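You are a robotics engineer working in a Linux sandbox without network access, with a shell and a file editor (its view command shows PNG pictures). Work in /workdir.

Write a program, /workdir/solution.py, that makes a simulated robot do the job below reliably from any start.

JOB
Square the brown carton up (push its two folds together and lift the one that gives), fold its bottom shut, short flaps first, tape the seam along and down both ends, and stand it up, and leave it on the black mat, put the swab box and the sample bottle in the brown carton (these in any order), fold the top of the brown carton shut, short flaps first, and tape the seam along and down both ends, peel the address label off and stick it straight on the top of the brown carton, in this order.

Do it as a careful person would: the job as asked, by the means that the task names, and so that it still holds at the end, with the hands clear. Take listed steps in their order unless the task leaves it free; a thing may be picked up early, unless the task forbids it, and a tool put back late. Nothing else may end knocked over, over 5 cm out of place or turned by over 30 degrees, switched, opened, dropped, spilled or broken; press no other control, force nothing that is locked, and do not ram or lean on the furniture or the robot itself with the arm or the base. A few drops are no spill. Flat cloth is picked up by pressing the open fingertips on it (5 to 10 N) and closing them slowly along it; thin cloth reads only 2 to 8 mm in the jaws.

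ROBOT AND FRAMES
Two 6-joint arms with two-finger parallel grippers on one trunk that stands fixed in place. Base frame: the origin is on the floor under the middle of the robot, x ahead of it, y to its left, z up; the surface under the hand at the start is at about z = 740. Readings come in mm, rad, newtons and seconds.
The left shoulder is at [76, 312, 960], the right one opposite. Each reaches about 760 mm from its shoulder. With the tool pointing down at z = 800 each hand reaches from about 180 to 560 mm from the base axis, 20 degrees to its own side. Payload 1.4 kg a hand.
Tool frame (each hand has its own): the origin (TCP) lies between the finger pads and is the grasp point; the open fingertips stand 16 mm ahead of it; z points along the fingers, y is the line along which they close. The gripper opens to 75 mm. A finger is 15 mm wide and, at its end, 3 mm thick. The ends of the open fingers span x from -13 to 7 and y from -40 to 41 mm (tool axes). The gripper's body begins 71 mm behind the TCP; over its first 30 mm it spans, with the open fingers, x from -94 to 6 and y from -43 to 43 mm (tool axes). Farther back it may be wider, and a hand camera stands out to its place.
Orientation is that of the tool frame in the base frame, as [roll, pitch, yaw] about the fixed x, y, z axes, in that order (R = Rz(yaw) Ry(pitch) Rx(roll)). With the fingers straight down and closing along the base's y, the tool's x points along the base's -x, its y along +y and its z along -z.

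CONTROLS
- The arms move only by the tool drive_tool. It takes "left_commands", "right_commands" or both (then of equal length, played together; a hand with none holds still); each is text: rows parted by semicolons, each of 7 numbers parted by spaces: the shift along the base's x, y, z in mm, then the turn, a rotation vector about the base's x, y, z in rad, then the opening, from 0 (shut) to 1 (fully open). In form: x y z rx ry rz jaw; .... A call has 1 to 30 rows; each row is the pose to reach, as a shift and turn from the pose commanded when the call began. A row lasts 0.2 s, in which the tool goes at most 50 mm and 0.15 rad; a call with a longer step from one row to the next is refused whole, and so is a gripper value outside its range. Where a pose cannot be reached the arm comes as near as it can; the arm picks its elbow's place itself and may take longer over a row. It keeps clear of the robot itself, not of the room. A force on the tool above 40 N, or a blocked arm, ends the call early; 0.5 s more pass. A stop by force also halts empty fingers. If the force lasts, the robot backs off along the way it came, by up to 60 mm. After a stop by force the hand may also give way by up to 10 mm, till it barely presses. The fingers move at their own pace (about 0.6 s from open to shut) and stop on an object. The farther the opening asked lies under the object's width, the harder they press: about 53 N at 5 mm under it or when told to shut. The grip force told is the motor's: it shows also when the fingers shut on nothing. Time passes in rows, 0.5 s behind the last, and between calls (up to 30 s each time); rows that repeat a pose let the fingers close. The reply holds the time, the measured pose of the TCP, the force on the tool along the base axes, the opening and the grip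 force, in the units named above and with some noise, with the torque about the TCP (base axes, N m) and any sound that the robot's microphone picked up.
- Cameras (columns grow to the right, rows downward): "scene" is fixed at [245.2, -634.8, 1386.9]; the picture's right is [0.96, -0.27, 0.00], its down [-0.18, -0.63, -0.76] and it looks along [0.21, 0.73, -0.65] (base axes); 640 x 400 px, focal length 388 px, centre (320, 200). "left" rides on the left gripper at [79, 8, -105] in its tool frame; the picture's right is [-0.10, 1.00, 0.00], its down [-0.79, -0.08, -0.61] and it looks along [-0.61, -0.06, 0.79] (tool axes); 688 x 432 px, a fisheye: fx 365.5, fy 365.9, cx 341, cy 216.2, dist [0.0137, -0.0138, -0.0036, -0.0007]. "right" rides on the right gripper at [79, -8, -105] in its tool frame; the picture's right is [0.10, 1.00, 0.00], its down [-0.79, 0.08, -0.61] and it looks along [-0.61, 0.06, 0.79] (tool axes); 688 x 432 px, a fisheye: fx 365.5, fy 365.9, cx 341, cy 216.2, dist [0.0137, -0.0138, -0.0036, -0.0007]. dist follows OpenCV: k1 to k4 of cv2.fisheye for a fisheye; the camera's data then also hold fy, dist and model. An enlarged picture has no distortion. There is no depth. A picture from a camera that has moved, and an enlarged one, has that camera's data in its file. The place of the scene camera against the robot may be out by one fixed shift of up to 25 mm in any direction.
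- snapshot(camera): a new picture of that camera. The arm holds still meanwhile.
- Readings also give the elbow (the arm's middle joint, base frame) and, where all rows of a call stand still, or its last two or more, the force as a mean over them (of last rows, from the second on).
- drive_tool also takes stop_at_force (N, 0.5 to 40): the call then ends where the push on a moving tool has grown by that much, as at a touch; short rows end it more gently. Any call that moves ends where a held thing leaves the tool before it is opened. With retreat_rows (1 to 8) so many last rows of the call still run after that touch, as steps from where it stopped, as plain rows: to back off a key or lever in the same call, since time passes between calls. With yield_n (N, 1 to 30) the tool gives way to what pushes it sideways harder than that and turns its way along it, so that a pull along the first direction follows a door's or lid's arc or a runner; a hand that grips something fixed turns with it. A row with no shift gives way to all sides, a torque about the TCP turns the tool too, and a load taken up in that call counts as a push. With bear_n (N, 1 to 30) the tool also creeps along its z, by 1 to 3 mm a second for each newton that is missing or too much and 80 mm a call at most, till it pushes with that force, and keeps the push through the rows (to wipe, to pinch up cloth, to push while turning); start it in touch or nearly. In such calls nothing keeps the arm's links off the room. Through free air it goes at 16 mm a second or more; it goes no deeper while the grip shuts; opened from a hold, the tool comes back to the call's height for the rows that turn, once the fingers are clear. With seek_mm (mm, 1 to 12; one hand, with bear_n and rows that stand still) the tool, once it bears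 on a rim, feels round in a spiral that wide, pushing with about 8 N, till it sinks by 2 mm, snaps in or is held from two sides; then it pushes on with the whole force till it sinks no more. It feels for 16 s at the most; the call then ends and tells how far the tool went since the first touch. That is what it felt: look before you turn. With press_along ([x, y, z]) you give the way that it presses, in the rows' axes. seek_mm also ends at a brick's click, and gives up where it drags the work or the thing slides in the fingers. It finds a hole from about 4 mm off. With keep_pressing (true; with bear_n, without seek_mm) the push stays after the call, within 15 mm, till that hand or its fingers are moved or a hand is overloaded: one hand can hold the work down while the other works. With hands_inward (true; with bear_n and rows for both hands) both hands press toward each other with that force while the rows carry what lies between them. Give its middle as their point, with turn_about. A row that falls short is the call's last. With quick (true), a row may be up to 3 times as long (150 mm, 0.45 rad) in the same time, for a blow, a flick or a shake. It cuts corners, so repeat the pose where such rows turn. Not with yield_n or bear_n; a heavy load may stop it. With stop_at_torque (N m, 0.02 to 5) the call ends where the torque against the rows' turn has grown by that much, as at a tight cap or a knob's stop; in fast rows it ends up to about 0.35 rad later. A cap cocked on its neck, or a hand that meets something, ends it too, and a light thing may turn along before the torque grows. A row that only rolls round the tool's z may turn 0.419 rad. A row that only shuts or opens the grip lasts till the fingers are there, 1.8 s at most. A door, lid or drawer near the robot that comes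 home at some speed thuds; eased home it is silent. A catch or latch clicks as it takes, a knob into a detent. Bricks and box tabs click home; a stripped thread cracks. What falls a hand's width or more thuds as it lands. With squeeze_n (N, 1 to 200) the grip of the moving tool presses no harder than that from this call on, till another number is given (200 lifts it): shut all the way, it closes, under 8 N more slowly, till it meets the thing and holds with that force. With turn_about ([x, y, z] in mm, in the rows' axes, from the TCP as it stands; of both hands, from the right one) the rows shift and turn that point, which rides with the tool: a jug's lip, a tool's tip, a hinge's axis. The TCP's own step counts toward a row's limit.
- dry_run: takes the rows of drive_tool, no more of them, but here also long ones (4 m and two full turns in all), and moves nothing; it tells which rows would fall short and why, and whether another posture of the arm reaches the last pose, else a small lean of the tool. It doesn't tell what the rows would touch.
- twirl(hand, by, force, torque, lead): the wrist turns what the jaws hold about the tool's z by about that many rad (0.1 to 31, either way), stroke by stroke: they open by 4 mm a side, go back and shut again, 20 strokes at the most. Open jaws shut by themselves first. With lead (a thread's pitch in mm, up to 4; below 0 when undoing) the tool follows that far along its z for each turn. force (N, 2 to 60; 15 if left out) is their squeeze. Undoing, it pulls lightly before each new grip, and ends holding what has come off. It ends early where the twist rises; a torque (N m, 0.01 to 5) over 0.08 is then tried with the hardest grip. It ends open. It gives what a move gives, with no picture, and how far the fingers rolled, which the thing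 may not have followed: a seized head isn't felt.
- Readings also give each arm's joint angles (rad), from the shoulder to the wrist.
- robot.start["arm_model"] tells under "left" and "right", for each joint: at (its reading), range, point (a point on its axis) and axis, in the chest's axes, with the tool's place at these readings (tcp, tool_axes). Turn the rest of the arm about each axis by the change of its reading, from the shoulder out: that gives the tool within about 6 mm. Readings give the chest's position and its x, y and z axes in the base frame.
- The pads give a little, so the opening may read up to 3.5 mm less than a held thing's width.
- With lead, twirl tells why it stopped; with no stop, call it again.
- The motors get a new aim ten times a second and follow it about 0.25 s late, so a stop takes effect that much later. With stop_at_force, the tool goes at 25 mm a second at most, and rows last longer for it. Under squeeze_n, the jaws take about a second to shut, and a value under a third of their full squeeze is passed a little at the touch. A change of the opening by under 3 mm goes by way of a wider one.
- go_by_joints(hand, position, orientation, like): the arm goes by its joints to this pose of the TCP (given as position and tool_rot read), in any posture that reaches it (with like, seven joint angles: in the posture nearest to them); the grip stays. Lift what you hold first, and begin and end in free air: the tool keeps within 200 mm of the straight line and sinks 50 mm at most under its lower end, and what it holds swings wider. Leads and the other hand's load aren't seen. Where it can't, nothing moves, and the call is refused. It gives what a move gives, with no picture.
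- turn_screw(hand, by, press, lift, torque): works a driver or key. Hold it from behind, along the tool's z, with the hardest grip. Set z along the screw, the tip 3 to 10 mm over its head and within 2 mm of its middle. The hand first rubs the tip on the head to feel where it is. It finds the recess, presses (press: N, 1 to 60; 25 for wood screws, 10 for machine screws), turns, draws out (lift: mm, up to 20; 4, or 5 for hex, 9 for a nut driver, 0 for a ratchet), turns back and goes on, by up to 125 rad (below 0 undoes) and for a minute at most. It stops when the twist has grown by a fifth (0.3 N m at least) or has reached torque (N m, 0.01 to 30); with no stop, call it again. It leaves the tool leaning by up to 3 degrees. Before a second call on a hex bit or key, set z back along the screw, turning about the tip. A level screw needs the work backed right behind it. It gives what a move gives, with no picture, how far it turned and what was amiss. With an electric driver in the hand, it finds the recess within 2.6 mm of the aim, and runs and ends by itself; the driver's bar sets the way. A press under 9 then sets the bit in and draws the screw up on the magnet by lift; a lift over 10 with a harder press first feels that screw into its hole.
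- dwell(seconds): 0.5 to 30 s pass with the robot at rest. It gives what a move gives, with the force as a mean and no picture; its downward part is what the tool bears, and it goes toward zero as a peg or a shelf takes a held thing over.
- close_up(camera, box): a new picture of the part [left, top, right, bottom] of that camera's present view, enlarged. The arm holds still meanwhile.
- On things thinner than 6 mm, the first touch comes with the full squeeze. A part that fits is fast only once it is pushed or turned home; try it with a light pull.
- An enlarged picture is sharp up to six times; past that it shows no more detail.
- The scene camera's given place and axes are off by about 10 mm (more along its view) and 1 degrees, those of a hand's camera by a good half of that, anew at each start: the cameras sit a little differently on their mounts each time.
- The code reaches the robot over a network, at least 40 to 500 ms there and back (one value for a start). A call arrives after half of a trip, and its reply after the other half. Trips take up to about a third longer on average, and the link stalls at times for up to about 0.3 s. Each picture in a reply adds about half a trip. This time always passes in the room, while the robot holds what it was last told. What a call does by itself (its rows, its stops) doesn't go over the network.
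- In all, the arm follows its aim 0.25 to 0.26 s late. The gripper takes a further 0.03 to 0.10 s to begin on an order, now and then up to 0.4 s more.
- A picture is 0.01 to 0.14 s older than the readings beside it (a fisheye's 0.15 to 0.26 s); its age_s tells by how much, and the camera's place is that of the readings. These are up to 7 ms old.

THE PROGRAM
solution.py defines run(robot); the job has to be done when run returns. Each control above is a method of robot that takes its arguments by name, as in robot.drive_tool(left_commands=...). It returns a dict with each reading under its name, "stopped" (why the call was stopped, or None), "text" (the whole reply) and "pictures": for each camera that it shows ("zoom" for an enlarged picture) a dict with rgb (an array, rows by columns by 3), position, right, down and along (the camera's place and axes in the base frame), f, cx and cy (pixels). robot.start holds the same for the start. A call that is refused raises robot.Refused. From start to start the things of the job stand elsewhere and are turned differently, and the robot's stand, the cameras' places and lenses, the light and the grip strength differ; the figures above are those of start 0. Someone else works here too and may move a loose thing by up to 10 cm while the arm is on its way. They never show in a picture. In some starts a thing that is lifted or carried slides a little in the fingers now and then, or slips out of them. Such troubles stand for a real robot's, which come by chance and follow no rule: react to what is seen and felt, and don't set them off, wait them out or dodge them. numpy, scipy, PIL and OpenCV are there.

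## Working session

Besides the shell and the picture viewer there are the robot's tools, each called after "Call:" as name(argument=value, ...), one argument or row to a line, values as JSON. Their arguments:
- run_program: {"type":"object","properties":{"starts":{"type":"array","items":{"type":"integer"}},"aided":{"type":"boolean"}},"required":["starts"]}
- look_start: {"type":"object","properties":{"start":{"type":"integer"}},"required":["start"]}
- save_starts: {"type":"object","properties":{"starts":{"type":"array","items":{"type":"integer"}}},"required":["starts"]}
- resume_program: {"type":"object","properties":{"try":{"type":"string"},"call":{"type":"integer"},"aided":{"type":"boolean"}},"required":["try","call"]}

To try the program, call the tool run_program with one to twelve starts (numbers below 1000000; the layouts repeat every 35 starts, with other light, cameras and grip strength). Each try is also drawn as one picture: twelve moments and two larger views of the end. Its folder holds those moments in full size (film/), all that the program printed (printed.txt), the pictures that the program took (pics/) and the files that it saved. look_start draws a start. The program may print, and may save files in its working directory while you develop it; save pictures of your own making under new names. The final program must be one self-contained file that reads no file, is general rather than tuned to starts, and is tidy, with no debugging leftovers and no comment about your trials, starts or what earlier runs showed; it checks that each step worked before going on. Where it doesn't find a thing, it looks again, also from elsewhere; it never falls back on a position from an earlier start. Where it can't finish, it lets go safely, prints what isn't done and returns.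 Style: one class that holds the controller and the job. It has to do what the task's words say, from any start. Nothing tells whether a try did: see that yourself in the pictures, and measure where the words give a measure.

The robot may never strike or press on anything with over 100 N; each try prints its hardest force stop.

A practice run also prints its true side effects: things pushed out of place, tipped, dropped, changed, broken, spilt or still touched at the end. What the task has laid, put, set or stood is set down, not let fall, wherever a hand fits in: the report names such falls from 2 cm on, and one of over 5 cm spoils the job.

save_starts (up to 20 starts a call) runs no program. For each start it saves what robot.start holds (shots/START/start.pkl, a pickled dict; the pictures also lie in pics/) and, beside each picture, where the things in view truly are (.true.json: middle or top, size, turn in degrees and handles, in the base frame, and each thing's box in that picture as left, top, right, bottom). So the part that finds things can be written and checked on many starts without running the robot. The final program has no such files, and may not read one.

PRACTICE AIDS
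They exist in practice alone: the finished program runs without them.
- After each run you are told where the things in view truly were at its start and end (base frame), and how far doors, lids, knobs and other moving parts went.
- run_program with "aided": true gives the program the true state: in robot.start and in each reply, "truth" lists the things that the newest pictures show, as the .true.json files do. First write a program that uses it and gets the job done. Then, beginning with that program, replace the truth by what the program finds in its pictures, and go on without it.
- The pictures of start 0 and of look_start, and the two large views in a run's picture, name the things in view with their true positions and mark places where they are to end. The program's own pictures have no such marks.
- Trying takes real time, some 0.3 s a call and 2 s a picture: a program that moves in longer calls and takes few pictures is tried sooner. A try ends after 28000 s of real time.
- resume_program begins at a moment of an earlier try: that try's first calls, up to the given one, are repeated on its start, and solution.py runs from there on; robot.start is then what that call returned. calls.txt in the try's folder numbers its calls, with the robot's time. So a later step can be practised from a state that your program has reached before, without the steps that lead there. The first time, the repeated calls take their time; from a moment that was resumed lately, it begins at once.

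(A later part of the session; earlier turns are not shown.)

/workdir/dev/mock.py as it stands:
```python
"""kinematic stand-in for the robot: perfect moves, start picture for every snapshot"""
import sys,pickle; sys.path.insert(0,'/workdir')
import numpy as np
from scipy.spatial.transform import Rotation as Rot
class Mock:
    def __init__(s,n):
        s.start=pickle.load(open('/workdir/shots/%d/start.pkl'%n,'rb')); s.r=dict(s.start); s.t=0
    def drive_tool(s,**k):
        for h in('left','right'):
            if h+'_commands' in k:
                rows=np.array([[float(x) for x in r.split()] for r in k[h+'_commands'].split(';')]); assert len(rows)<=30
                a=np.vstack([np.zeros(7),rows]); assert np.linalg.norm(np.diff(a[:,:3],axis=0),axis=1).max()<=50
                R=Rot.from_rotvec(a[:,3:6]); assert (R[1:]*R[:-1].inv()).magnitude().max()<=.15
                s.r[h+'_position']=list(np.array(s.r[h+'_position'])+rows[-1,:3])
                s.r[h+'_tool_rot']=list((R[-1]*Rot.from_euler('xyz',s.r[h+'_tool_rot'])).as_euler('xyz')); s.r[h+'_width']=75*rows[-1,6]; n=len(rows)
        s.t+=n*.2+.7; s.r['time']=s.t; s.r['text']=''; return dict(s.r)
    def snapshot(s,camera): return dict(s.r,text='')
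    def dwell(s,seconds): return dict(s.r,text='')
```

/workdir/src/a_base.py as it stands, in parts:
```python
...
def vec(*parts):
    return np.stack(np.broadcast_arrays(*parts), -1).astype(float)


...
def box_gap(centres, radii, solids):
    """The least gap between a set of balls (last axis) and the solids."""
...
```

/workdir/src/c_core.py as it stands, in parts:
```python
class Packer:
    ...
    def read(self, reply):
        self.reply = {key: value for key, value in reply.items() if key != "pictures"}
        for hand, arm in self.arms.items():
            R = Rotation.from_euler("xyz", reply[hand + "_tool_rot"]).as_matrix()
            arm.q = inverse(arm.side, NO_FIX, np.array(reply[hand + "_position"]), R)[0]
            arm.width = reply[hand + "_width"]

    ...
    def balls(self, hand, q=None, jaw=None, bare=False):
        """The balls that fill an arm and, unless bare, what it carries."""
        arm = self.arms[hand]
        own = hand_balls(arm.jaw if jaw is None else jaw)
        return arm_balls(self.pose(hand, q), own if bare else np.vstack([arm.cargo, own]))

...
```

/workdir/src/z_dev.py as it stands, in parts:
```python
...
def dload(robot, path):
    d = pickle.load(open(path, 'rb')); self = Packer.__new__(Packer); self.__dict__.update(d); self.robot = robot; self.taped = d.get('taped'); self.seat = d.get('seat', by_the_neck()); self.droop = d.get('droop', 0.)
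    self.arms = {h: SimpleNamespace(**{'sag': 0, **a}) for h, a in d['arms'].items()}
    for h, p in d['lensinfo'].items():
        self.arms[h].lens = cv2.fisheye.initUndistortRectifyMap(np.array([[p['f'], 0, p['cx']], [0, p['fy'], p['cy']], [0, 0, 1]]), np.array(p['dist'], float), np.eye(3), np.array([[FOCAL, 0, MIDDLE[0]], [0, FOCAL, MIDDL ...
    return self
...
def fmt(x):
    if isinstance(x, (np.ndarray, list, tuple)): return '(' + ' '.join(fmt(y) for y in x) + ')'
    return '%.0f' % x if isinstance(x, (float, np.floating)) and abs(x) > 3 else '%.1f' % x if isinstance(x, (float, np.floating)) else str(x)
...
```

View /workdir/view/a.png

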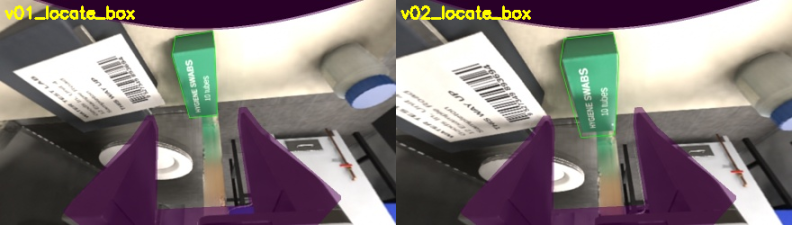

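```bash
cd /workdir; grep -a "stopped in row" runs/109_start171/log.txt | head -3; ls runs/109_start171/film runs/109_start171/pics | head -50; cat src/z_dev.py | head -150; cat dev/ld.py
```

```text
   [32] stopped in row 2 (left hand): the force on the tool passed its limit at 50 N (the readings are from after the stop); the commanded pose is now the measured one (5 25 110 41 16 -87) (-10 -22 118 74 0.2 -0.1) (5 24 110 41 15 -86) (-10 -22 118 74 0.4 -0.2)
TROUBLE drive<_ddrive<move<_dmove<reach<pick<fetch<make_room RuntimeError('a move was cut short: stopped in row 2 (left hand): the force on the tool passed its limit at 50 N (the readings are from after the stop
   [45] stopped in row 2 (left hand): the force on the tool passed its limit at 46 N (the readings are from after the stop); the commanded pose is now the measured one (4 24 111 41 17 -87) (-10 -22 118 74 0.2 -0.1) (4 23 111 41 16 -86) (-10 -22 118 74 0.2 -0.0)
runs/109_start171/film:
00_0s.png
01_13s.png
02_33s.png
03_51s.png
04_66s.png
05_79s.png
06_98s.png
07_110s.png
08_125s.png
09_140s.png
10_170s.png
11_181s.png

runs/109_start171/pics:
000_left.json
000_left.png
000_right.json
000_right.png
000_scene.json
000_scene.png
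001_right.json
001_right.png
005_right.json
005_right.png
008_right.json
008_right.png
010_right.json
010_right.png
013_right.json
013_right.png
018_left.json
018_left.png
020_left.json
020_left.png
023_left.json
023_left.png
025_left.json
025_left.png
028_left.json
028_left.png
030_right.json
030_right.png
036_left.json
036_left.png
041_left.json
041_left.png
052_left.json
052_left.png
058_left.json


# ================================================================ DEV
import sys, pickle, time, traceback
np.set_printoptions(precision=1, suppress=True, linewidth=200)
_call = Packer.call
SHAPES['mat'] = [('dark', block(*MAT_SIZE, MAT_TOP, MAT_TOP), 1)]
def _dcall(self, control, **a):
    self.n += 1; q0 = [x.q for x in self.arms.values()]
    try: r = _call(self, control, **a)
    except Exception as e:
        print('   REFUSED', self.n, control, str(e)[:200]); raise
    for t in r.get('truth') or []: self.T[t['name']] = dict(t, n=self.n)
    known = ('stops so far', 'time', 'left_', 'right_', 'chest', 'left joints allow', 'right joints allow', 'taken')
    for l in r['text'].split('\n'):
        if l and not l.startswith(known) and 'times; it has' not in l and 'heard: rip' != l.strip(): print('   [%d] %s' % (self.n, l[:230]), *([fmt(x) for x in q0 + [a.q for a in self.arms.values()]] if not l.startswith('heard') else []))
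    return r
Packer.call = _dcall
def rel(self, p):
    """true base position -> my frame"""
    M = self.T['black mat']['top']; p = np.array(p, float)
    return at(self.places['mat'], p - (M[0], M[1], 0))
def tplace(self, name, off=(0, 0, 0), dyaw=0):
    t = self.T.get(name)
    if t is None or 'black mat' not in self.T: return np.full(3, np.nan)
    p = rel(self, np.array(t['centre']) + rz(t['yaw']) @ np.array(off, float))
    return vec(p[0], p[1], wrap(t['yaw'] + dyaw + self.places['mat'][2]))
def draw(self, views, shapes, name, scale=.5):
    ims = []
    for v in views:
        im = v.rgb[..., ::-1].clip(0, 255).astype('u1').copy(); im[v.hidden] = im[v.hidden] // 2 + np.array([40, 0, 40], 'u1')
        for shape, place in shapes:
            for k, c, w in (SHAPES[shape] if isinstance(shape, str) else shape):
                if w > 0: cv2.polylines(im, [cv2.convexHull(project(v.eye, at(place, c)).clip(-3e3, 3e3).round().astype('i4'))], True, (0, 255, 0), 1, cv2.LINE_AA)
        ims.append(cv2.resize(im[20:520, 60:940], None, fx=scale, fy=scale, interpolation=cv2.INTER_AREA))
    while len(ims) > 4 and len(ims) % 4: ims.append(ims[0] * 0)
    cv2.imwrite(name + '.jpg', np.vstack([np.hstack(ims[i:i + 4]) for i in range(0, len(ims), 4)]))
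def dsave(self, name):
    d = {k: v for k, v in self.__dict__.items() if k not in ('robot', 'views')}
    d['arms'] = {h: {k: v for k, v in vars(a).items() if k != 'lens'} for h, a in self.arms.items()}
    d['lensinfo'] = self.lensinfo
    pickle.dump(d, open(name + '.pkl', 'wb'))
def dload(robot, path):
    d = pickle.load(open(path, 'rb')); self = Packer.__new__(Packer); self.__dict__.update(d); self.robot = robot; self.taped = d.get('taped'); self.seat = d.get('seat', by_the_neck()); self.droop = d.get('droop', 0.)
    self.arms = {h: SimpleNamespace(**{'sag': 0, **a}) for h, a in d['arms'].items()}
    for h, p in d['lensinfo'].items():
        self.arms[h].lens = cv2.fisheye.initUndistortRectifyMap(np.array([[p['f'], 0, p['cx']], [0, p['fy'], p['cy']], [0, 0, 1]]), np.array(p['dist'], float), np.eye(3), np.array([[FOCAL, 0, MIDDLE[0]], [0, FOCAL, MIDDLE[1]], [0, 0, 1]]), (WIDTH, HEIGHT), cv2.CV_32FC1)
    return self
def cstate(self):
    o = []
    for n, t in sorted(self.T.items()):
        if n.startswith('brown carton ') and 'now' in t and n.split()[2] + n.split()[3] != 'rightwall' and n.split()[2] + n.split()[3] != 'backwall' and (abs(t['now']) > 2.5):
            o.append(''.join(x[0] for x in n.split()[2:4]).upper() + ('=' if t.get('n') == self.n else '~') + '%d' % t['now'])
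    t = self.T.get('address label')
    if t and t.get('n') == self.n and 'gun' in self.places and self.n > 300 and len(self.arms['left'].cargo) + (abs(t['centre'][2] - 815) > 1): o = ['L', fmt(rel(self, t['centre'])), 'y%d t%d' % (t['yaw'], t['tilt']), fmt(t['foot_top_z'])]
    t = self.T.get('red tape gun')
    if t and t.get('n') == self.n and t['centre'][2] > 800: o.insert(0, 'G%s y%d t%d' % (fmt(rel(self, t['centre'])), t['yaw'], t['tilt']))
    t = self.T.get('brown carton')
    return ('C%s%s y%d t%d ' % ('=' if t.get('n') == self.n else '~', rel(self, t['centre']).round().astype(int), t['yaw'], t['tilt']) if t else '') + ' '.join(o)
def fmt(x):
    if isinstance(x, (np.ndarray, list, tuple)): return '(' + ' '.join(fmt(y) for y in x) + ')'
    return '%.0f' % x if isinstance(x, (float, np.floating)) and abs(x) > 3 else '%.1f' % x if isinstance(x, (float, np.floating)) else str(x)
def keep(self, tag, views, place):
    V = [dict(hand=v.hand, eye=v.eye, png=cv2.imencode('.jpg', v.rgb.clip(0, 255).astype('u1'), [1, 97, 7, 0x111111])[1], hidden=np.packbits(v.hidden),
              off=[float(np.median((t - u)[200:300, 400:600])) for t, u in zip(tones_of(v.rgb.astype('f4')), v.tones.astype('f4'))]) for v in views]
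    T = {n: (t, rel(self, t.get('centre') or t.get('top'))) for n, t in self.T.items() if 'black mat' in self.T and (t.get('centre') or t.get('top'))}
    pickle.dump(dict(V=V, T=T, place=place, n=self.n, mat=self.places['mat']), open('k%02d_%s.pkl' % (self.sheet, tag.replace(' ', '_')), 'wb'))
def tones_of(rgb):
    tone = np.log(cv2.GaussianBlur(rgb, (0, 0), 0.9) + 2); return tone[..., 0] - tone[..., 1], tone[..., 1] - tone[..., 2], tone.mean(2)
def unkeep(path):
    d = pickle.load(open(path, 'rb')); V = []
    for v in d['V']:
        rgb = cv2.imdecode(v['png'], 1).astype('f4'); r, y, l = (t - np.float32(o) for t, o in zip(tones_of(rgb), v['off']))
        V.append(SimpleNamespace(hand=v['hand'], eye=v['eye'], rgb=rgb.astype('u1'), tones=np.array([r, y, l], 'f2'), hidden=np.unpackbits(v['hidden']).reshape(HEIGHT, WIDTH) > 0, maps={}, sums={}))
    d['V'] = V; return SimpleNamespace(**d)
def trace(self, tag, *a):
    if a and isinstance(a[0], list) and isinstance(a[0][0], SimpleNamespace):
        self.sheet = getattr(self, 'sheet', 0) + 1
        draw(self, a[0], [(a[1], a[2]), ('mat', self.places['mat'])], 'v%02d_%s' % (self.sheet, tag.replace(' ', '_'))); keep(self, tag, a[0], a[2]); a = a[2:]
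        print(self.n, tag, *map(fmt, a), cstate(self) if 'black mat' in self.T else ''); return
    if tag in ('site', 'drag', 'plan'): print(self.n, tag, *map(fmt, a)); return
    print(self.n, tag, *map(fmt, a), *('%s%s F%s' % (h[0], fmt(self.where(h)), fmt(np.round(self.reply[h + '_ft_force']).astype(int))) for h in SIDES), cstate(self) if 'black mat' in self.T else '')
Packer.trace = trace
_move = Packer.move
FINE = False
def _dmove(self, speed=30, hold=0, **ways):
    if not FINE: return _move(self, speed, hold, **ways)
    ways = {h: w if isinstance(w, list) else [w] for h, w in ways.items()}; heard = ''
    for k in range(max(map(len, ways.values()))):
        heard += _move(self, speed, hold, **{h: w[min(k, len(w) - 1)] for h, w in ways.items()}); self.trace('  fine')
    return heard
Packer.move = _dmove
_travel = Packer.travel
PATHS = False
def _dtravel(self, hand, *a, **k):
    marks = _travel(self, hand, *a, **k)
    if PATHS:
        print(self.n, 'travel', hand, 'lag', fmt(self.lag(hand)), 'F', fmt(np.array(self.reply[hand + '_ft_force'])), cstate(self))
        for p, q in zip(marks, marks[1:]):
            Q = np.linspace(p, q, 9); pose = self.pose(hand, Q); print('     ', fmt(q), fmt((pose.p + pose.R @ TIP)[[4, 8]]), fmt(self.room(hand, Q)))
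    return marks
Packer.travel = _dtravel

PIECES = False
_drive = Packer.drive
def _ddrive(self, orders, jaws, hold=0, **o):
    if not (PIECES and self.arms['right'].held and len(orders.get('right', [])) > 8): return _drive(self, orders, jaws, hold, **o)
    for k in range(0, len(orders['right']), 4):
        _drive(self, {h: q[k:k + 4] for h, q in orders.items()}, {h: j[k:k + 4] for h, j in jaws.items()}, 0, **o); self.call('snapshot', camera='scene'); t = self.T['red tape gun']
        print('   piece', fmt(self.where('right')), 'gun', fmt(rel(self, t['centre'])), t['yaw'], t['tilt'], t.get('foot_top_z'), cstate(self)[:60])
    return ''
Packer.drive = _ddrive
import sys,glob; sys.path.insert(0,'/workdir/dev')
from mock import *
exec(''.join(open(f).read() for f in sorted(glob.glob('/workdir/src/[a-e]*_*.py')))+open('/workdir/src/z_dev.py').read())
Packer.call=_call
def views(run):
    V=pickle.load(open(glob.glob('/workdir/runs/%s*/views.pkl'%run)[0],'rb'))
    for v in V: v.rgb,v.red,v.yellow,v.light=(x.astype('f4') for x in (v.rgb,v.red,v.yellow,v.light))
    return V
```

```bash
cd /workdir; cat > /tmp/t1.py <<'E'
exec(open("/workdir/dev/ld.py").read())
P=dload(Mock(0),'runs/109_start171/step0.pkl')
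print(P.places)
for n,t in P.T.items():
    if 'carton' in n: continue
    print(n,{k:v for k,v in t.items() if k in('centre','top','size','yaw','n')})
q=vec(5,24.5,110,41,15.5,-86.5)
pose=P.pose('left',q); print(pose.p,pose.R,pose.origins)
c,r=P.balls('left',q,0.9)
for name,boxes in P.solids.items():
    g=np.array([box_gap(c[i:i+1],r[i:i+1],boxes) for i in range(len(r))])
    i=g.argsort()[:3]
    print(name,[(int(k-len(r)),fmt(c[k]),r[k],round(float(g[k]))) for k in i])
print(P.arms['left'].fix)
E
python3 /tmp/t1.py; cat runs/109_start171/printed.txt | head -0; python3 - <<'E'
import cv2
im=cv2.imread('/workdir/runs/109_start171/film/05_79s.png'); print(im.shape)
cv2.imwrite('/workdir/view/a.png',cv2.resize(im[100:400,50:450],None,fx=3,fy=3,interpolation=cv2.INTER_CUBIC))
E
```

```text
{'mat': array([324.4,  48.4,  -0.2]), 'flat': array([317.8,  -9.6,   1.9]), 'gun': array([ 363.3, -247.2,   15.8]), 'box': array([413.6, 349.5,  89. ]), 'bottle': array([221.1, 355. ,  -0.2]), 'label': array([262.9, 244. , -43.5]), 'carton': array([315.4,  60.3,   1.9])}
black mat {'top': [335.0, 50.0, 742.0], 'size': [390.0, 290.0], 'yaw': -90.0, 'n': 23}
swab box {'centre': [420.0, 348.0, 760.0], 'size': [105.0, 45.0, 40.0], 'yaw': -89.0, 'n': 23}
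sample bottle {'centre': [231.0, 352.0, 777.0], 'size': [46.0, 46.0, 74.0], 'yaw': -145.0, 'n': 23}
address label {'centre': [519.0, 306.0, 815.0], 'size': [76.0, 114.0, 0.0], 'yaw': -81.0, 'n': 23}
label feeder {'centre': [545.0, 310.0, 777.0], 'size': [120.0, 118.0, 75.0], 'yaw': -81.0, 'n': 21}
red tape gun {'centre': [371.0, -248.0, 769.0], 'size': [307.0, 125.0, 58.0], 'yaw': 14.0, 'n': 23}
green tea towel {'centre': [308.0, -426.0, 757.0], 'n': 23}
red cloth {'centre': [277.0, -612.0, 757.0], 'n': 11}
[408.3 334.5 822.2] [[ 0.  -1.  -0. ]
 [-1.  -0.   0.3]
 [-0.3 -0.  -1. ]] [[  59.9  300.5  960. ]
 [  79.8  302.2  960. ]
 [ 191.5  309.6 1199.1]
 [ 406.2  329.1 1068.3]
 [ 407.9  329.9  994.3]
 [ 407.9  329.9  994.3]]
rack [(-36, '(434 389 917)', np.float64(17.0), 23), (-35, '(407 389 917)', np.float64(17.0), 23), (-34, '(380 388 917)', np.float64(17.0), 24)]
leaflet [(-14, '(458 334 995)', np.float64(34.0), 61), (-37, '(453 322 873)', np.float64(11.0), 84), (-40, '(450 325 857)', np.float64(8.0), 91)]
wall [(-14, '(458 334 995)', np.float64(34.0), 204), (-37, '(453 322 873)', np.float64(11.0), 232), (-38, '(453 355 882)', np.float64(11.0), 232)]
towel [(-18, '(410 211 913)', np.float64(18.0), 570), (-19, '(409 242 925)', np.float64(9.0), 612), (-20, '(409 266 932)', np.float64(9.0), 637)]
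clutter [(-18, '(410 211 913)', np.float64(18.0), 653), (-19, '(409 242 925)', np.float64(9.0), 695), (-20, '(409 266 932)', np.float64(9.0), 720)]
gun [(-18, '(410 211 913)', np.float64(18.0), 372), (-19, '(409 242 925)', np.float64(9.0), 414), (-20, '(409 266 932)', np.float64(9.0), 439)]
box [(-48, '(445 334 808)', np.float64(2.5), 27), (-49, '(444 341 810)', np.float64(2.5), 29), (-61, '(372 333 808)', np.float64(2.5), 31)]
bottle [(-2, '(60 300 910)', np.float64(50.0), 121), (-53, '(367 324 857)', np.float64(8.0), 122), (-56, '(369 326 838)', np.float64(5.5), 122)]
label [(-56, '(369 326 838)', np.float64(5.5), 70), (-53, '(367 324 857)', np.float64(8.0), 72), (-59, '(371 330 821)', np.float64(4.0), 73)]
carton [(-18, '(410 211 913)', np.float64(18.0), 151), (-48, '(445 334 808)', np.float64(2.5), 176), (-61, '(372 333 808)', np.float64(2.5), 176)]
[-0.1  0.7 -0.1  2.7  0.3  0.6 -0.1  0.5 -0.   0.5 -0.1 -0.  -3.3 -0.2 11.5  0.  -0.4  0.4]
(400, 640, 3)
```

View /workdir/view/a.png

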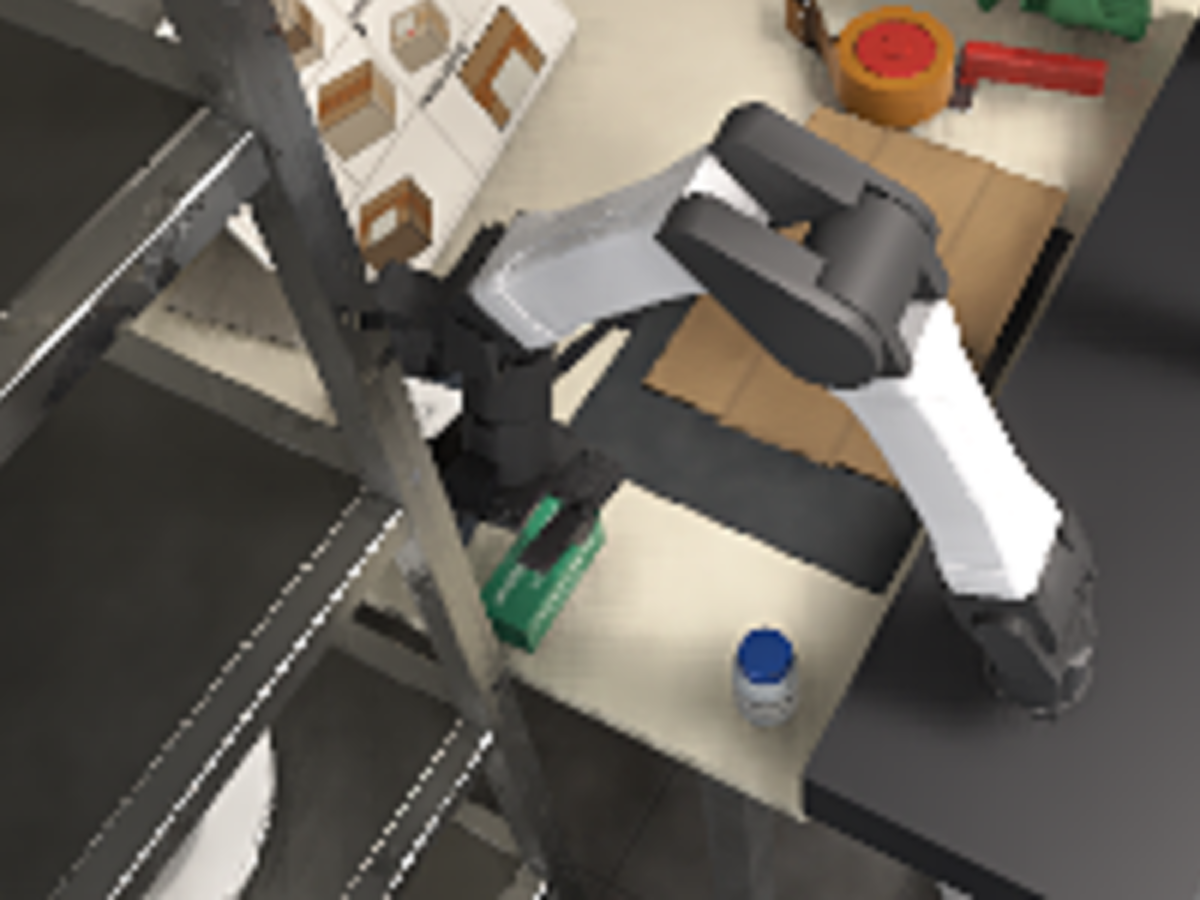

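```bash
cd /workdir; cat src/d0_survey.py; sed -n 260,420p src/a_base.py; cat src/d7_label.py | head -60; grep -a -h "^mat(" runs/10[5-9]*/log.txt | sed 's/.*gun/gun/' 
```

```text
    # ------------------------------------------------------------------------- the survey

    def furnish(self, margin=0):
        """Places the furniture round the mat."""
        for name, corners in FURNITURE.items():
            middle, half, axes = solid(self.places["mat"], corners)
            self.solids[name] = [(middle, half + (margin, margin, 0), axes)]

    def survey(self):
        """Calibrates both arms on the flat carton and the mat."""
        for arm in self.arms.values():
            arm.fix, arm.apexes = NO_FIX, None
        self.solids = {}
        for heading in (0, 25, -25, None):
            view = self.snap("right")
            flat = self.fit([view], SHAPES["flat"], (420, -50, 0), (250, 250, 90))[0]
            right, seen = fill([view], SHAPES["flat"], flat)
            if right > 0.75 and seen > 0.3:
                break
            if heading is None:
                raise RuntimeError("the flat carton is not in sight")
            self.travel("right", aim((280, -200 + 4 * heading, 990), rz(heading) @ ry(-12) @ DOWN, 1), hold=1)
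        self.places["mat"], self.places["flat"], self.sightings = flat * (1, 1, 0), flat, []
        self.furnish(70)
        self.solids["things"] = [solid(flat * (1, 1, 0), block(600, 900, TABLE, 830))]
        views = []
        for hand in ("right", "left"):
            self.park(OTHER[hand])
            for count in range(9):
                view = self.peer(hand, at(self.places["flat"], 750 * Z), (330, 450), (45, 88), novelty=25)
                self.place_on_flat(view)
                views.append(view)
                if count >= 3:
                    self.find_apexes(hand, [view for view in views if view.hand == hand])
                if self.register(view, ["flat"], (14, 7, 4), (12, 3)):
                    self.places["flat"] = self.calibrate(self.places["flat"])
                if self.arms[hand].apexes is not None:
                    break
        for view in views:
            view.eye = self.eye(view.hand, view.q)
        self.places["mat"] = self.find_mat(views, self.places["flat"] * (1, 1, 0))
        for _ in range(2):
            self.sightings = []
            placed = [view for view in views if self.register(view, ["mat", "flat"], (12, 6, 3), (6, 1.5))]
            if len(placed) < 5:
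                raise RuntimeError("the mat's edges are not clear in the pictures")
            self.places["flat"] = self.sighted_flat = self.calibrate(self.places["flat"])
            for view in views:
                view.eye = self.eye(view.hand, view.q)
        self.furnish()
        self.places["flat"] = self.right_way_round(views, self.places["flat"])
        for hand, side in SIDES.items():
            views.append(self.look(hand, at(self.places["mat"], (40, 270 * side, 770))))
        for name, (_, middle, spread) in HAUNTS.items():
            self.note(name, self.fit(views, SHAPES[name], self.places["mat"] + middle, spread, 4000)[0])
        del self.solids["things"]
        self.note("carton", self.places["flat"], SHAPES["flat"][0][1])
        self.places["carton"] = at(self.places["flat"], 70 * Y) + self.places["flat"] * Z
        self.views = views  # dev

    def find_mat(self, views, near):
        """The place where most of the mat's rim shows a step from dark to pale."""
        points, normals = RIMS["mat"][:2]
        darks = [evidence(view, "dark") for view in views]

        def score(places):
            sides = [at(places[:, None], points + off * normals) for off in (-7, 7)]
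            total = 0
            for view, dark in zip(views, darks):
                inner, outer = (sample(dark, project(view.eye, side).clip(-1, WIDTH)) for side in sides)
                total = total + np.minimum(inner, -outer).clip(0).sum(1)
            return total

        return climb(score, near, (130, 130, 3), self.rng, 2500)[0]

    @staticmethod
    def right_way_round(views, flat):
        """Of the flat carton's two headings, the one that has the slots between its upper flaps at its left."""
        def slots(place):
            lines = grid(np.arange(22, 39, 2), np.r_[-112:-59:4, 60:113:4], [751])[:, (1, 0, 2)].reshape(9, -1, 3)
            depth = 0
            for view in views:
                pixels = project(view.eye, at(place, lines)).clip(-1, WIDTH)
                clear = sample(view.hidden.astype(np.float32), pixels).max(0) == 0
                light = sample(view.tones[2].astype(np.float32), pixels)[:, clear].sum(1)
                depth += np.median(light) - light.min()
            return depth

        return max((vec(*flat[:2], wrap(flat[2] + turn)) for turn in (0, 180)), key=slots)

    def place_on_flat(self, view):
        """Turns a picture's camera pose until the flat carton's silhouette fits."""
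        local = (at(self.places["flat"], SHAPES["flat"][0][1]) - view.eye[0]) @ view.eye[1]
        toward = unit(local.mean(0))

        def score(changes):
            moved = (local - changes[:, None, 3:] * toward) @ spin(changes[:, :3])
            return cover(view, "brown", project((ZERO, np.eye(3)), moved[:, None]))

        change = climb(score, np.zeros(4), (10, 10, 10, 30), self.rng)[0]
        view.sums.clear()
        view.eye = view.eye[0] + view.eye[1] @ toward * change[3], view.eye[1] @ spin(change[:3])

    """The aim drawn back along the fingers; far from the shoulder, an upright hand also leans back."""
    upright = np.interp(-target.R[..., 2, 2], (0.7, 0.95), (0, 1))
    R = leant(target.R, target.p, side, height * upright * np.clip(norm(outward(target.p, side)) / 1000 - 0.33, 0, 0.2))
    return aim(target.p - height * R[..., 2], R, target.jaw if jaw is None else jaw, ZERO, target.point)


def both(way):
    """The aims of both hands, from a function of the side."""
    return {hand: way(side) for hand, side in SIDES.items()}


def leaning(side, pitch, lean):
    """Fingers down, the hand pitched toward the robot and leaning to its own side."""
    return ry(-pitch) @ rx(-side * lean) @ DOWN


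# ----------------------------------------------------------------------------- pictures

FOCAL, WIDTH, HEIGHT = 340.0, 1000, 620  # the pinhole camera that the fisheyes are redrawn as
MIDDLE = vec(WIDTH / 2, HEIGHT / 2)


def project(eye, points):
    local = (points - eye[0]) @ eye[1]
    return MIDDLE + FOCAL * local[..., :2] / np.maximum(local[..., 2:], 10)


def rays(pixels):
    return unit(np.concatenate([(pixels - MIDDLE) / FOCAL, np.ones_like(pixels[..., :1])], -1))


def nudged(eye, change):
    return eye[0] + change[:3], spin(change[3:]) @ eye[1]


def sample(image, pixels):
    pixels = pixels.astype(np.float32)
    return cv2.remap(image, pixels[..., 0], pixels[..., 1], cv2.INTER_LINEAR, borderMode=cv2.BORDER_REPLICATE)


def ramp(value, middle, width):
    return np.clip((value - middle) / width, -1, 1)


def evidence(view, kind):
    """For each pixel, from -1 to 1, whether it shows that colour; 0 where it cannot tell."""
    red, yellow, light = view.tones.astype(np.float32)
    brown = np.minimum(ramp(red + yellow, 0.24, 0.1), ramp(red, 0.05, 0.06))
    gaudy = ramp(red + yellow, 0.8, 0.15)
    found = {
        "brown": lambda: np.minimum(brown, (1 - gaudy) / 2),
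        "gaudy": lambda: np.maximum(np.minimum(gaudy, ramp(red, 0.2, 0.1)), np.minimum(brown, 0)),
        "green": lambda: np.minimum(ramp(-red, 0.3, 0.12), ramp(yellow, -0.12, 0.1)),
        "blue": lambda: np.minimum(ramp(-yellow, 0.42, 0.12), ramp(light, -1.5, 0.2)),
        "shaded blue": lambda: ramp(-yellow, 0.36, 0.12),
        "dark": lambda: np.minimum(ramp(-light, 0.42, 0.2), ramp(-light - 8 * (red + yellow), 1.25, 0.45))
        * (1 - brown) / 2,
        "white": lambda: np.minimum(ramp(light, -0.55, 0.25), ramp(-yellow, 0.012, 0.045)),
    }[kind]()
    return found * ~view.hidden


def cover(view, kind, outlines):
    """The evidence for a colour summed over silhouettes, each that of some prisms, given their corners' pixels."""
    if kind not in view.sums:
        view.sums[kind] = cv2.integral(evidence(view, kind), sdepth=cv2.CV_32F)
    outlines = outlines.astype(np.float32) + 0.5
    count = outlines.shape[2] // 2
    ring, following = np.arange(count), (np.arange(count) + 1) % count
    starts = outlines[:, None, :, np.r_[ring, ring + count, ring]]
    spans = outlines[:, None, :, np.r_[following, following + count, ring + count]] - starts
    rows = outlines[..., 1]
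    cuts = np.linspace(rows.min((1, 2)), rows.max((1, 2)), 33, axis=1, dtype=np.float32)[..., None]
    upper, lower = cuts[:, :-1], cuts[:, 1:]
    along = ((upper + lower)[..., None] / 2 - starts[..., 1]) / (spans[..., 1] + 1e-4)
    columns, crossed = starts[..., 0] + along * spans[..., 0], np.abs(along - 0.5) <= 0.5
    left = np.sort(np.where(crossed, columns, WIDTH).min(3).clip(-1, WIDTH), 2)
    right = np.sort(np.where(crossed.any(3), np.where(crossed, columns, -1).max(3), WIDTH).clip(-1, WIDTH), 2)
    left[..., 1:] = np.maximum(left[..., 1:], right[..., :-1])
    corners = ((right, lower, 1), (left, lower, -1), (right, upper, -1), (left, upper, 1))
    return sum(sign * sample(view.sums[kind], vec(x, y.clip(-1, HEIGHT)).reshape(len(x), -1, 2))
               for x, y, sign in corners).sum(1)


def match(views, shape, places):
    """How well a shape, a list of (colour, corners, weight), fits the pictures at each place."""
    return sum(weight * cover(view, kind, project(view.eye, at(places[:, None, None], corners)))
               for view in views for kind, corners, weight in shape)


def fill(views, shape, place):
    """The mean share of a shape's parts that shows their colours, and the share of the first that is in sight."""
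    counts = np.zeros((len(shape), 4))
    for view in views:
        taken = view.hidden
        for part, (kind, corners, _) in enumerate(shape):
            pixels = project(view.eye, at(place, corners.reshape(-1, 3)))
            hull = cv2.convexHull(pixels.clip(-3000, 3000).astype(np.int32))
            within = cv2.fillConvexPoly(np.zeros((HEIGHT, WIDTH), np.uint8), hull, 1) > 0
            values = evidence(view, kind)[within & ~taken]
            counts[part] += ((values > 0).sum(), (values < 0).sum() + (values == 0).sum() / 5, len(values),
                             cv2.contourArea(hull))
            taken = taken | within
    right, wrong, seen, whole = counts.T
    return (right / (right + wrong + 1)).mean(), seen[0] / (whole[0] + 1)


def rim(length, width, z):
    """Points along the edges of a rectangle, and the edges' outward normals."""
    corners = block(length, width, z, z)[:4]
    spans = np.roll(corners, -1, 0) - corners
    steps = np.linspace(0.03, 0.97, 36)[:, None, None]
    return (corners + steps * spans).reshape(-1, 3), np.tile(unit(np.cross(spans, Z)), (36, 1))


def find_edges(view, eye, points, normals, kind, reach):
    """Seeks a colour's edge near these points; gives which were found, and their planes through the camera."""
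    pixels = project(eye, points)
    along = unit(project(eye, points + np.cross(Z, normals)) - pixels)
    across = along[:, ::-1] * (1, -1)
    across *= np.sign(((project(eye, points + normals) - pixels) * across).sum(1))[:, None]
    offsets = np.arange(-reach - 5, reach + 6)
    line = (pixels[:, None] + offsets[:, None] * across[:, None]).clip(-1, WIDTH)
    colour = sample(evidence(view, kind), line)
    windows = np.lib.stride_tricks.sliding_window_view(colour, 11, axis=1)
    step = np.minimum(windows[..., :3].mean(2), -windows[..., -3:].mean(2))
    sharp = windows[..., :5].mean(2) - windows[..., 6:].mean(2)
    best = np.argmax((step + sharp) * (1 - 0.3 * np.abs(offsets[5:-5]) / reach), 1)
    found = step[np.arange(len(best)), best] > 0.45
    pixels = pixels + across * (best - reach)[:, None]
    line = (pixels[:, None] + np.arange(-4, 4.1, 0.5)[:, None] * across[:, None]).clip(-1, WIDTH)
    profile = sample(view.rgb, line).astype(float)
    outside = profile[:, -3:].mean(1, keepdims=True)
    contrast = profile[:, :3].mean(1, keepdims=True) - outside
    inside = ((profile - outside) * contrast).sum(2) / ((contrast ** 2).sum(2) + 1e-6)
    pixels = pixels + across * (inside.clip(0, 1).sum(1) / 2 - 4.25)[:, None]
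    return found, unit(np.cross(rays(pixels), rays(pixels + along)))


def misfit(eye, points, planes):
    """By about how many pixels the points miss their planes."""
    local = ((points - eye[0])[..., None, :] @ eye[1])[..., 0, :]
    return FOCAL * (unit(local) * planes).sum(-1)


    # ------------------------------------------------------------------------- labelling

    def peel(self):
        """Takes the label by the end that stands off its feeder, and draws it off upward.

        The shut fingers point at the feeder's edge, so that the label bends up there and is not kinked.
        """
        def stops(pitch, heading, across):
            x, z = -10 * sin(pitch), 10 * cos(pitch) + 2
            stages = ((-80, 70, 0.4), (-45, 15, 0.4), (-38, 0, 0.4), (x - 1, 1, 0.4), (x, z, 0.15), (x, z, 0),
                      (52, 113, 0), (15, 150, 0))
            return [on(self.places["label"], at(vec(FEEDER_EDGE, across, heading), vec(x, 0, 815 + z)),
                       rz(heading) @ leaning(1, pitch, 0) @ rz(-90), jaw) for x, z, jaw in stages]

        self.park("right")
        for _ in range(4):
            settings = self.choose(lambda *settings: self.leeway({"left": stops(*settings)}, ["label"]),
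                                   (58, 0, 0), (38, 0, -24), (66, 14, 0), 12)[0]
            self.trace("plan", settings)
            self.travel("left", stops(*settings)[0], hold=1)
            if self.locate("left", "label"):
                break
        else:
            raise RuntimeError("the label does not stay in its place")
        way = stops(*settings)
        self.move(15, left=way[1])
        self.reach(10, left=way[2])
        self.reach(6, left=way[3])
        self.trace("at label")
        self.move(2, 1, left=way[4])
        self.trace("half")
        self.drive({"left": [self.arms["left"].ordered] * 4}, {"left": [0.1, 0.05, 0.02, 0]}, 4, squeeze_n=200)
        self.trace("shut")
        self.arms["left"].cargo = grid((-20, 20), [0], (35, 65, 95), [24])
        self.move(7, left=way[6:])
        self.trace("peeled")

    def see_label(self):
        """How the label hangs in the left hand, as the right camera sees it: its offset, its free length, its turn."""
        arm, pose = self.arms["left"], self.pose("left")
        view = self.look("right", self.where("left", 125 * Z), distance=(250, 350), steep=(45, 75), inward=(55, 110))

        def corners(x):
            across, free, turn, droop = np.moveaxis(x[..., None], -2, 0)
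            sheet = vec(np.array([-1, 1, 1, -1] * 2) * LABEL_SIZE[1] / 2, 0, free * np.array([0, 0, 1, 1] * 2))
            sheet = sheet @ back(rx(droop[..., 0]) @ ry(turn[..., 0])) + across[..., None] * X
            return pose.p + (TIP + sheet) @ pose.R.T

        found = climb(lambda x: cover(view, "white", project(view.eye, corners(x))[:, None]),
                      vec(0, 100, 0, 0), (40, 15, 25, 25), self.rng)[0]
        share = fill([view], [("white", corners(found), 1)], ZERO)[0]
        self.trace("held label", [view], [("white", corners(found), 1)], ZERO, found, share)
        if share < 0.6:
            arm.cargo = arm.cargo[:0]
            raise RuntimeError("the label is not in the hand")
        return found[:3]

    def pad(self, side, y, z=0, force=0):
        """Shut fingertips over the middle line of the carton's top."""
        return on(self.places["carton"], vec(0, y, TOP + z), leaning(side, 12, 40), 0, -force * Z)
gun(5 4 0.4) box(6 6 -0.4) bottle(6 7 0.0) label(6 4 0.7)
gun(1.4 1.4 0.8) box(5 1.3 0.2) bottle(5 2.0 0.0) label(6 -0.4 0.0)
gun(-5 -0.4 0.2) box(0.5 0.3 1.5) bottle(0.7 1.7 -0.0) label(0.8 -2.0 0.3)
gun(4 -0.6 1.1) box(4 2.4 0.6) bottle(4 0.6 -0.0) label(5 0.2 0.2)
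gun(-0.4 1.7 0.2) box(3 0.5 -0.4) bottle(1.1 1.7 -0.0) label(2.4 0.3 0.4)
gun(0.8 3 0.9) box(3 4 0.8) bottle(5 2.3 0.0) label(2.3 1.2 0.1)
gun(1.7 0.5 0.2) box(1.5 2.3 -0.2) bottle(0.2 2.9 0.0) label(2.7 1.9 0.7)
gun(4 0.3 0.2) box(1.7 -0.9 -0.1) bottle(0.9 1.0 0.0) label(1.2 -0.2 -0.4)
gun(-0.9 2.5 0.8) box(4 1.0 0.3) bottle(1.5 -2.0 0.0) label(2.3 -0.7 0.0)
gun(-0.3 1.5 2.0) box(5 0.6 -1.3) bottle(4 1.6 -0.0) label(5 0.1 0.6)
gun(4 1.5 1.6) box(4 2.4 1.1) bottle(3 2.7 0.0) label(4 2.7 1.1)
gun(4 0.8 0.3) box(4 1.3 0.7) bottle(4 4 0.0) label(4 2.2 0.8)
gun(0.3 -0.7 -0.5) box(3 -1.1 -1.2) bottle(6 -0.3 0.0) label(5 -0.8 0.8)
gun(0.3 -0.7 -0.2) box(8 4 -1.0) bottle(6 1.3 0.0) label(7 -1.0 -1.7)
gun(-7 -2.7 -0.6) box(2.1 2.9 -0.7) bottle(5 1.4 -0.0) label(4 -3 -0.8)
gun(1.7 3.0 1.2) box(2.4 7 1.5) bottle(-1.2 5 -0.0) label(5 2.6 0.0)
gun(3 1.6 0.7) box(1.4 3 1.2) bottle(1.3 1.7 -0.0) label(0.5 4 0.9)
gun(2.2 0.2 0.4) box(2.4 2.2 -0.7) bottle(1.6 0.9 0.0) label(2.7 1.9 0.0)
gun(1.1 4 1.3) box(0.3 3 -0.0) bottle(-0.6 7 0.0) label(-0.4 4 0.1)
gun(1.1 2.9 0.5) box(2.3 2.8 0.1) bottle(5 3 0.0) label(2.6 2.7 0.2)
gun(0.2 1.1 0.9) box(0.8 2.3 -0.6) bottle(-0.2 0.4 0.0) label(1.6 1.8 0.2)
gun(4 2.5 2.0) box(3 3 -1.8) bottle(-0.4 4 0.0) label(-246 -60 -52)
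gun(3 1.5 1.0) box(1.5 2.0 0.1) bottle(2.1 5 0.0) label(2.6 2.7 0.4)
gun(4 1.2 1.3) box(1.1 0.1 0.0) bottle(1.1 -0.2 0.0) label(-0.1 1.6 -0.7)
```

View /workdir/runs/109_start171/survey.jpg

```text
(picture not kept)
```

```bash
cd /workdir; ls -d runs/*/pics | wc -l; for d in runs/*/; do if [ -f $d/step0.pkl ] && [ -d $d/pics ]; then echo -n "$(basename $d) "; fi; done; echo; cat runs/109_start171/pics/005_right.json; cat src/hook.py; cat dev/mock.py | head -40; df -h /workdir | tail -1; nproc
```

```text
130
088_start0 088_start11 088_start12 088_start13 088_start2 088_start3 088_start4 088_start6 088_start7 088_start9 092_start10 092_start12 092_start14 092_start16 092_start3 092_start6 092_start9 093_start10 093_start12 093_start15 093_start16 093_start17 093_start18 093_start19 093_start20 093_start21 093_start22 093_start23 093_start6 097_start21 099_start24 099_start25 099_start26 099_start27 099_start28 099_start29 099_start30 099_start31 099_start32 099_start33 099_start34 099_start6 100_start47 100_start51 100_start52 100_start53 100_start56 100_start59 100_start61 100_start63 100_start65 100_start66 100_start67 100_start69 101_start101 101_start102 101_start104 101_start41 101_start72 101_start75 101_start82 101_start86 101_start88 101_start91 101_start94 101_start96 103_start105 103_start106 103_start108 103_start109 103_start111 103_start112 103_start113 103_start114 103_start115 103_start121 103_start136 103_start137 106_start116 106_start118 106_start119 106_start120 106_start124 106_start125 106_start127 106_start128 106_start130 106_start132 106_start134 106_start138 109_start152 109_start156 109_start157 109_start158 109_start161 109_start164 109_start166 109_start168 109_start170 109_start171 109_start172 109_start174 
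{"position": [186.4, -5.8, 1059.2], "right": [-0.372, 0.9248, -0.0797], "down": [0.6989, 0.3357, 0.6316], "along": [0.6108, 0.1792, -0.7712], "f": 365.5, "cx": 341.0, "cy": 216.2, "fy": 365.9, "dist": [0.0137, -0.0138, -0.0036, -0.0007], "model": "fisheye", "age_s": 0.197}RESUME, FIRST, LAST = None, 0, 99
def _attempt(action):
    try: action()
    except Exception as e:
        print('TROUBLE', '<'.join(f.name for f in traceback.extract_tb(e.__traceback__)[:0:-1] if f.name not in ('<lambda>','go')), repr(e)[:150]); _attempt.n += 1
        if not isinstance(e, RuntimeError): print(*traceback.format_exc().splitlines()[-7:], sep='\n')
        return False
    return True
_attempt.n = 0
Packer.attempt = staticmethod(_attempt)
def run(robot):
    sys.stdout = open('log.txt', 'w', buffering=1); t0 = time.process_time()
    if RESUME: self = dload(robot, RESUME)
    else:
        self = Packer(robot); self.n = 0; self.T = {t['name']: t for t in robot.start.get('truth') or []}
        self.lensinfo = {h: {k: v for k, v in robot.start['pictures'][h].items() if k != 'rgb'} for h in SIDES}
    PREP
    def wrapped(k, name, step):
        def go():
            step(); dsave(self, 'step%d' % k); print('DONE', k, name, 'call', self.n, 'time', self.reply['time'])
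            if k == 0: surveyed(self)
        return name, go
    steps = [wrapped(k, *s) for k, s in enumerate(self.steps()) if FIRST <= k <= LAST]
    Packer.steps = lambda self: steps
    self.work()
    print('END calls', self.n, 'cpu %.0f' % (time.process_time() - t0), 'time', self.reply['time'], 'troubles', _attempt.n, 'MB', __import__('resource').getrusage(0).ru_maxrss // 1024)
def surveyed(self):
    V = self.views
    S = [(n, self.places[n]) for n in ('mat', 'flat', 'gun', 'box', 'bottle', 'label')]; draw(self, V, S, 'survey')
    if 'black mat' not in self.T: return
    o = ['mat' + fmt(self.places['mat'] - vec(*self.T['black mat']['top'][:2], 0)), 'flat' + fmt(self.places['flat'] - tplace(self, 'brown carton', (70, 0, 0), 90)), 'apex', *[fmt((a.apexes - project(a.mount, APEXES)).ravel()) if a.apexes is not None else None for a in self.arms.values()]]
    for n, tn, dy in (('gun', 'red tape gun', 0), ('box', 'swab box', 0), ('bottle', 'sample bottle', 0), ('label', 'address label', 90)):
        p = self.places[n]; e = p - tplace(self, tn, dyaw=dy); e[2] = wrap(e[2], 180 if n == 'box' else 360) * (n != 'bottle'); o.append(n + fmt(e))
    print(*o)
"""kinematic stand-in for the robot: perfect moves, start picture for every snapshot"""
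import sys,pickle; sys.path.insert(0,'/workdir')
import numpy as np
from scipy.spatial.transform import Rotation as Rot
class Mock:
    def __init__(s,n):
        s.start=pickle.load(open('/workdir/shots/%d/start.pkl'%n,'rb')); s.r=dict(s.start); s.t=0
    def drive_tool(s,**k):
        for h in('left','right'):
            if h+'_commands' in k:
                rows=np.array([[float(x) for x in r.split()] for r in k[h+'_commands'].split(';')]); assert len(rows)<=30
                a=np.vstack([np.zeros(7),rows]); assert np.linalg.norm(np.diff(a[:,:3],axis=0),axis=1).max()<=50
                R=Rot.from_rotvec(a[:,3:6]); assert (R[1:]*R[:-1].inv()).magnitude().max()<=.15
                s.r[h+'_position']=list(np.array(s.r[h+'_position'])+rows[-1,:3])
                s.r[h+'_tool_rot']=list((R[-1]*Rot.from_euler('xyz',s.r[h+'_tool_rot'])).as_euler('xyz')); s.r[h+'_width']=75*rows[-1,6]; n=len(rows)
        s.t+=n*.2+.7; s.r['time']=s.t; s.r['text']=''; return dict(s.r)
    def snapshot(s,camera): return dict(s.r,text='')
    def dwell(s,seconds): return dict(s.r,text='')
/dev/vda        252G  8.7G   73G  11% /
2
```

```bash
cd /workdir; cat logs; G='TROUBLE|END|Not done|leant|stopped' W=200 N=9 ./logs | grep -v hardest | sed 's/C[=~].*//; s/; the commanded.*//; s/RuntimeError//; s/<_d[a-z]*//g' | cut -c1-170 | head -70
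```

```text
#!/bin/bash
# logs of the newest run's starts
N0=$(ls -d /workdir/runs/* | sort -V | tail -1 | sed 's/.*\///; s/_.*//'); N0=${R:-$N0}
for d in $(ls -d /workdir/runs/${N0}_* | sort -V); do echo "== ${d##*/}"; cat $d/log.txt | grep -E "${G:-.}" | sed -E 's/[BFLR]B[=~](89|90) ?//g; s/ t90//; s/LW~[0-9]+ ?//' | cut -c1-${W:-220} | tail -${N:-60}; done
== 109_start152
END calls 495 cpu 54 time 1169.9 troubles 0 MB 279
== 109_start156
END calls 548 cpu 61 time 1365.6 troubles 0 MB 275
== 109_start157
   [488] stopped in row 8 (left hand): the held thing left the tool
TROUBLE drive<move<peel<label ('a move was cut short: stopped in row 8 (left hand): the held thing left the tool
END calls 519 cpu 74 time 1333.6 troubles 1 MB 281
== 109_start158
END calls 541 cpu 84 time 1260.0 troubles 0 MB 322
== 109_start161
   [283] stopped in row 3 (left hand): the held thing left the tool
TROUBLE drive<move<pick<stow ('a move was cut short: stopped in row 3 (left hand): the held thing left the tool
END calls 542 cpu 78 time 1235.9 troubles 1 MB 281
== 109_start164
END calls 538 cpu 68 time 1253.1 troubles 0 MB 279
== 109_start166
END calls 559 cpu 82 time 1294.7 troubles 0 MB 281
== 109_start168
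END calls 504 cpu 74 time 1117.5 troubles 0 MB 279
== 109_start170
END calls 519 cpu 62 time 1161.4 troubles 0 MB 282
== 109_start171
TROUBLE drive<move<reach<pick<fetch<make_room ('a move was cut short: stopped in row 2 (left hand): the force on the tool passed its limit at 46 N (the readings are from 
   [58] stopped in row 2 (left hand): the force on the tool passed its limit at 46 N (the readings are from after the stop)
TROUBLE drive<move<reach<pick<fetch<make_room ('a move was cut short: stopped in row 2 (left hand): the force on the tool passed its limit at 46 N (the readings are from 
   [71] stopped in row 2 (left hand): the force on the tool passed its limit at 56 N (the readings are from after the stop)
TROUBLE drive<move<reach<pick<fetch<make_room ('a move was cut short: stopped in row 2 (left hand): the force on the tool passed its limit at 56 N (the readings are from 
   [84] stopped in row 2 (left hand): the force on the tool passed its limit at 62 N (the readings are from after the stop)
TROUBLE drive<move<reach<pick<fetch<make_room ('a move was cut short: stopped in row 2 (left hand): the force on the tool passed its limit at 62 N (the readings are from 
Not done: make room; square the carton up; lay the tape gun ready; stand the carton on end; fold the short bottom flaps; fold and tape the long bottom flaps; stand the ca
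END calls 92 cpu 12 time 180.8 troubles 5 MB 279
== 109_start172
END calls 527 cpu 54 time 1101.4 troubles 0 MB 275
== 109_start174
TROUBLE pick<stow ('there is no room to grip the box')
END calls 580 cpu 71 time 1304.0 troubles 1 MB 282
```

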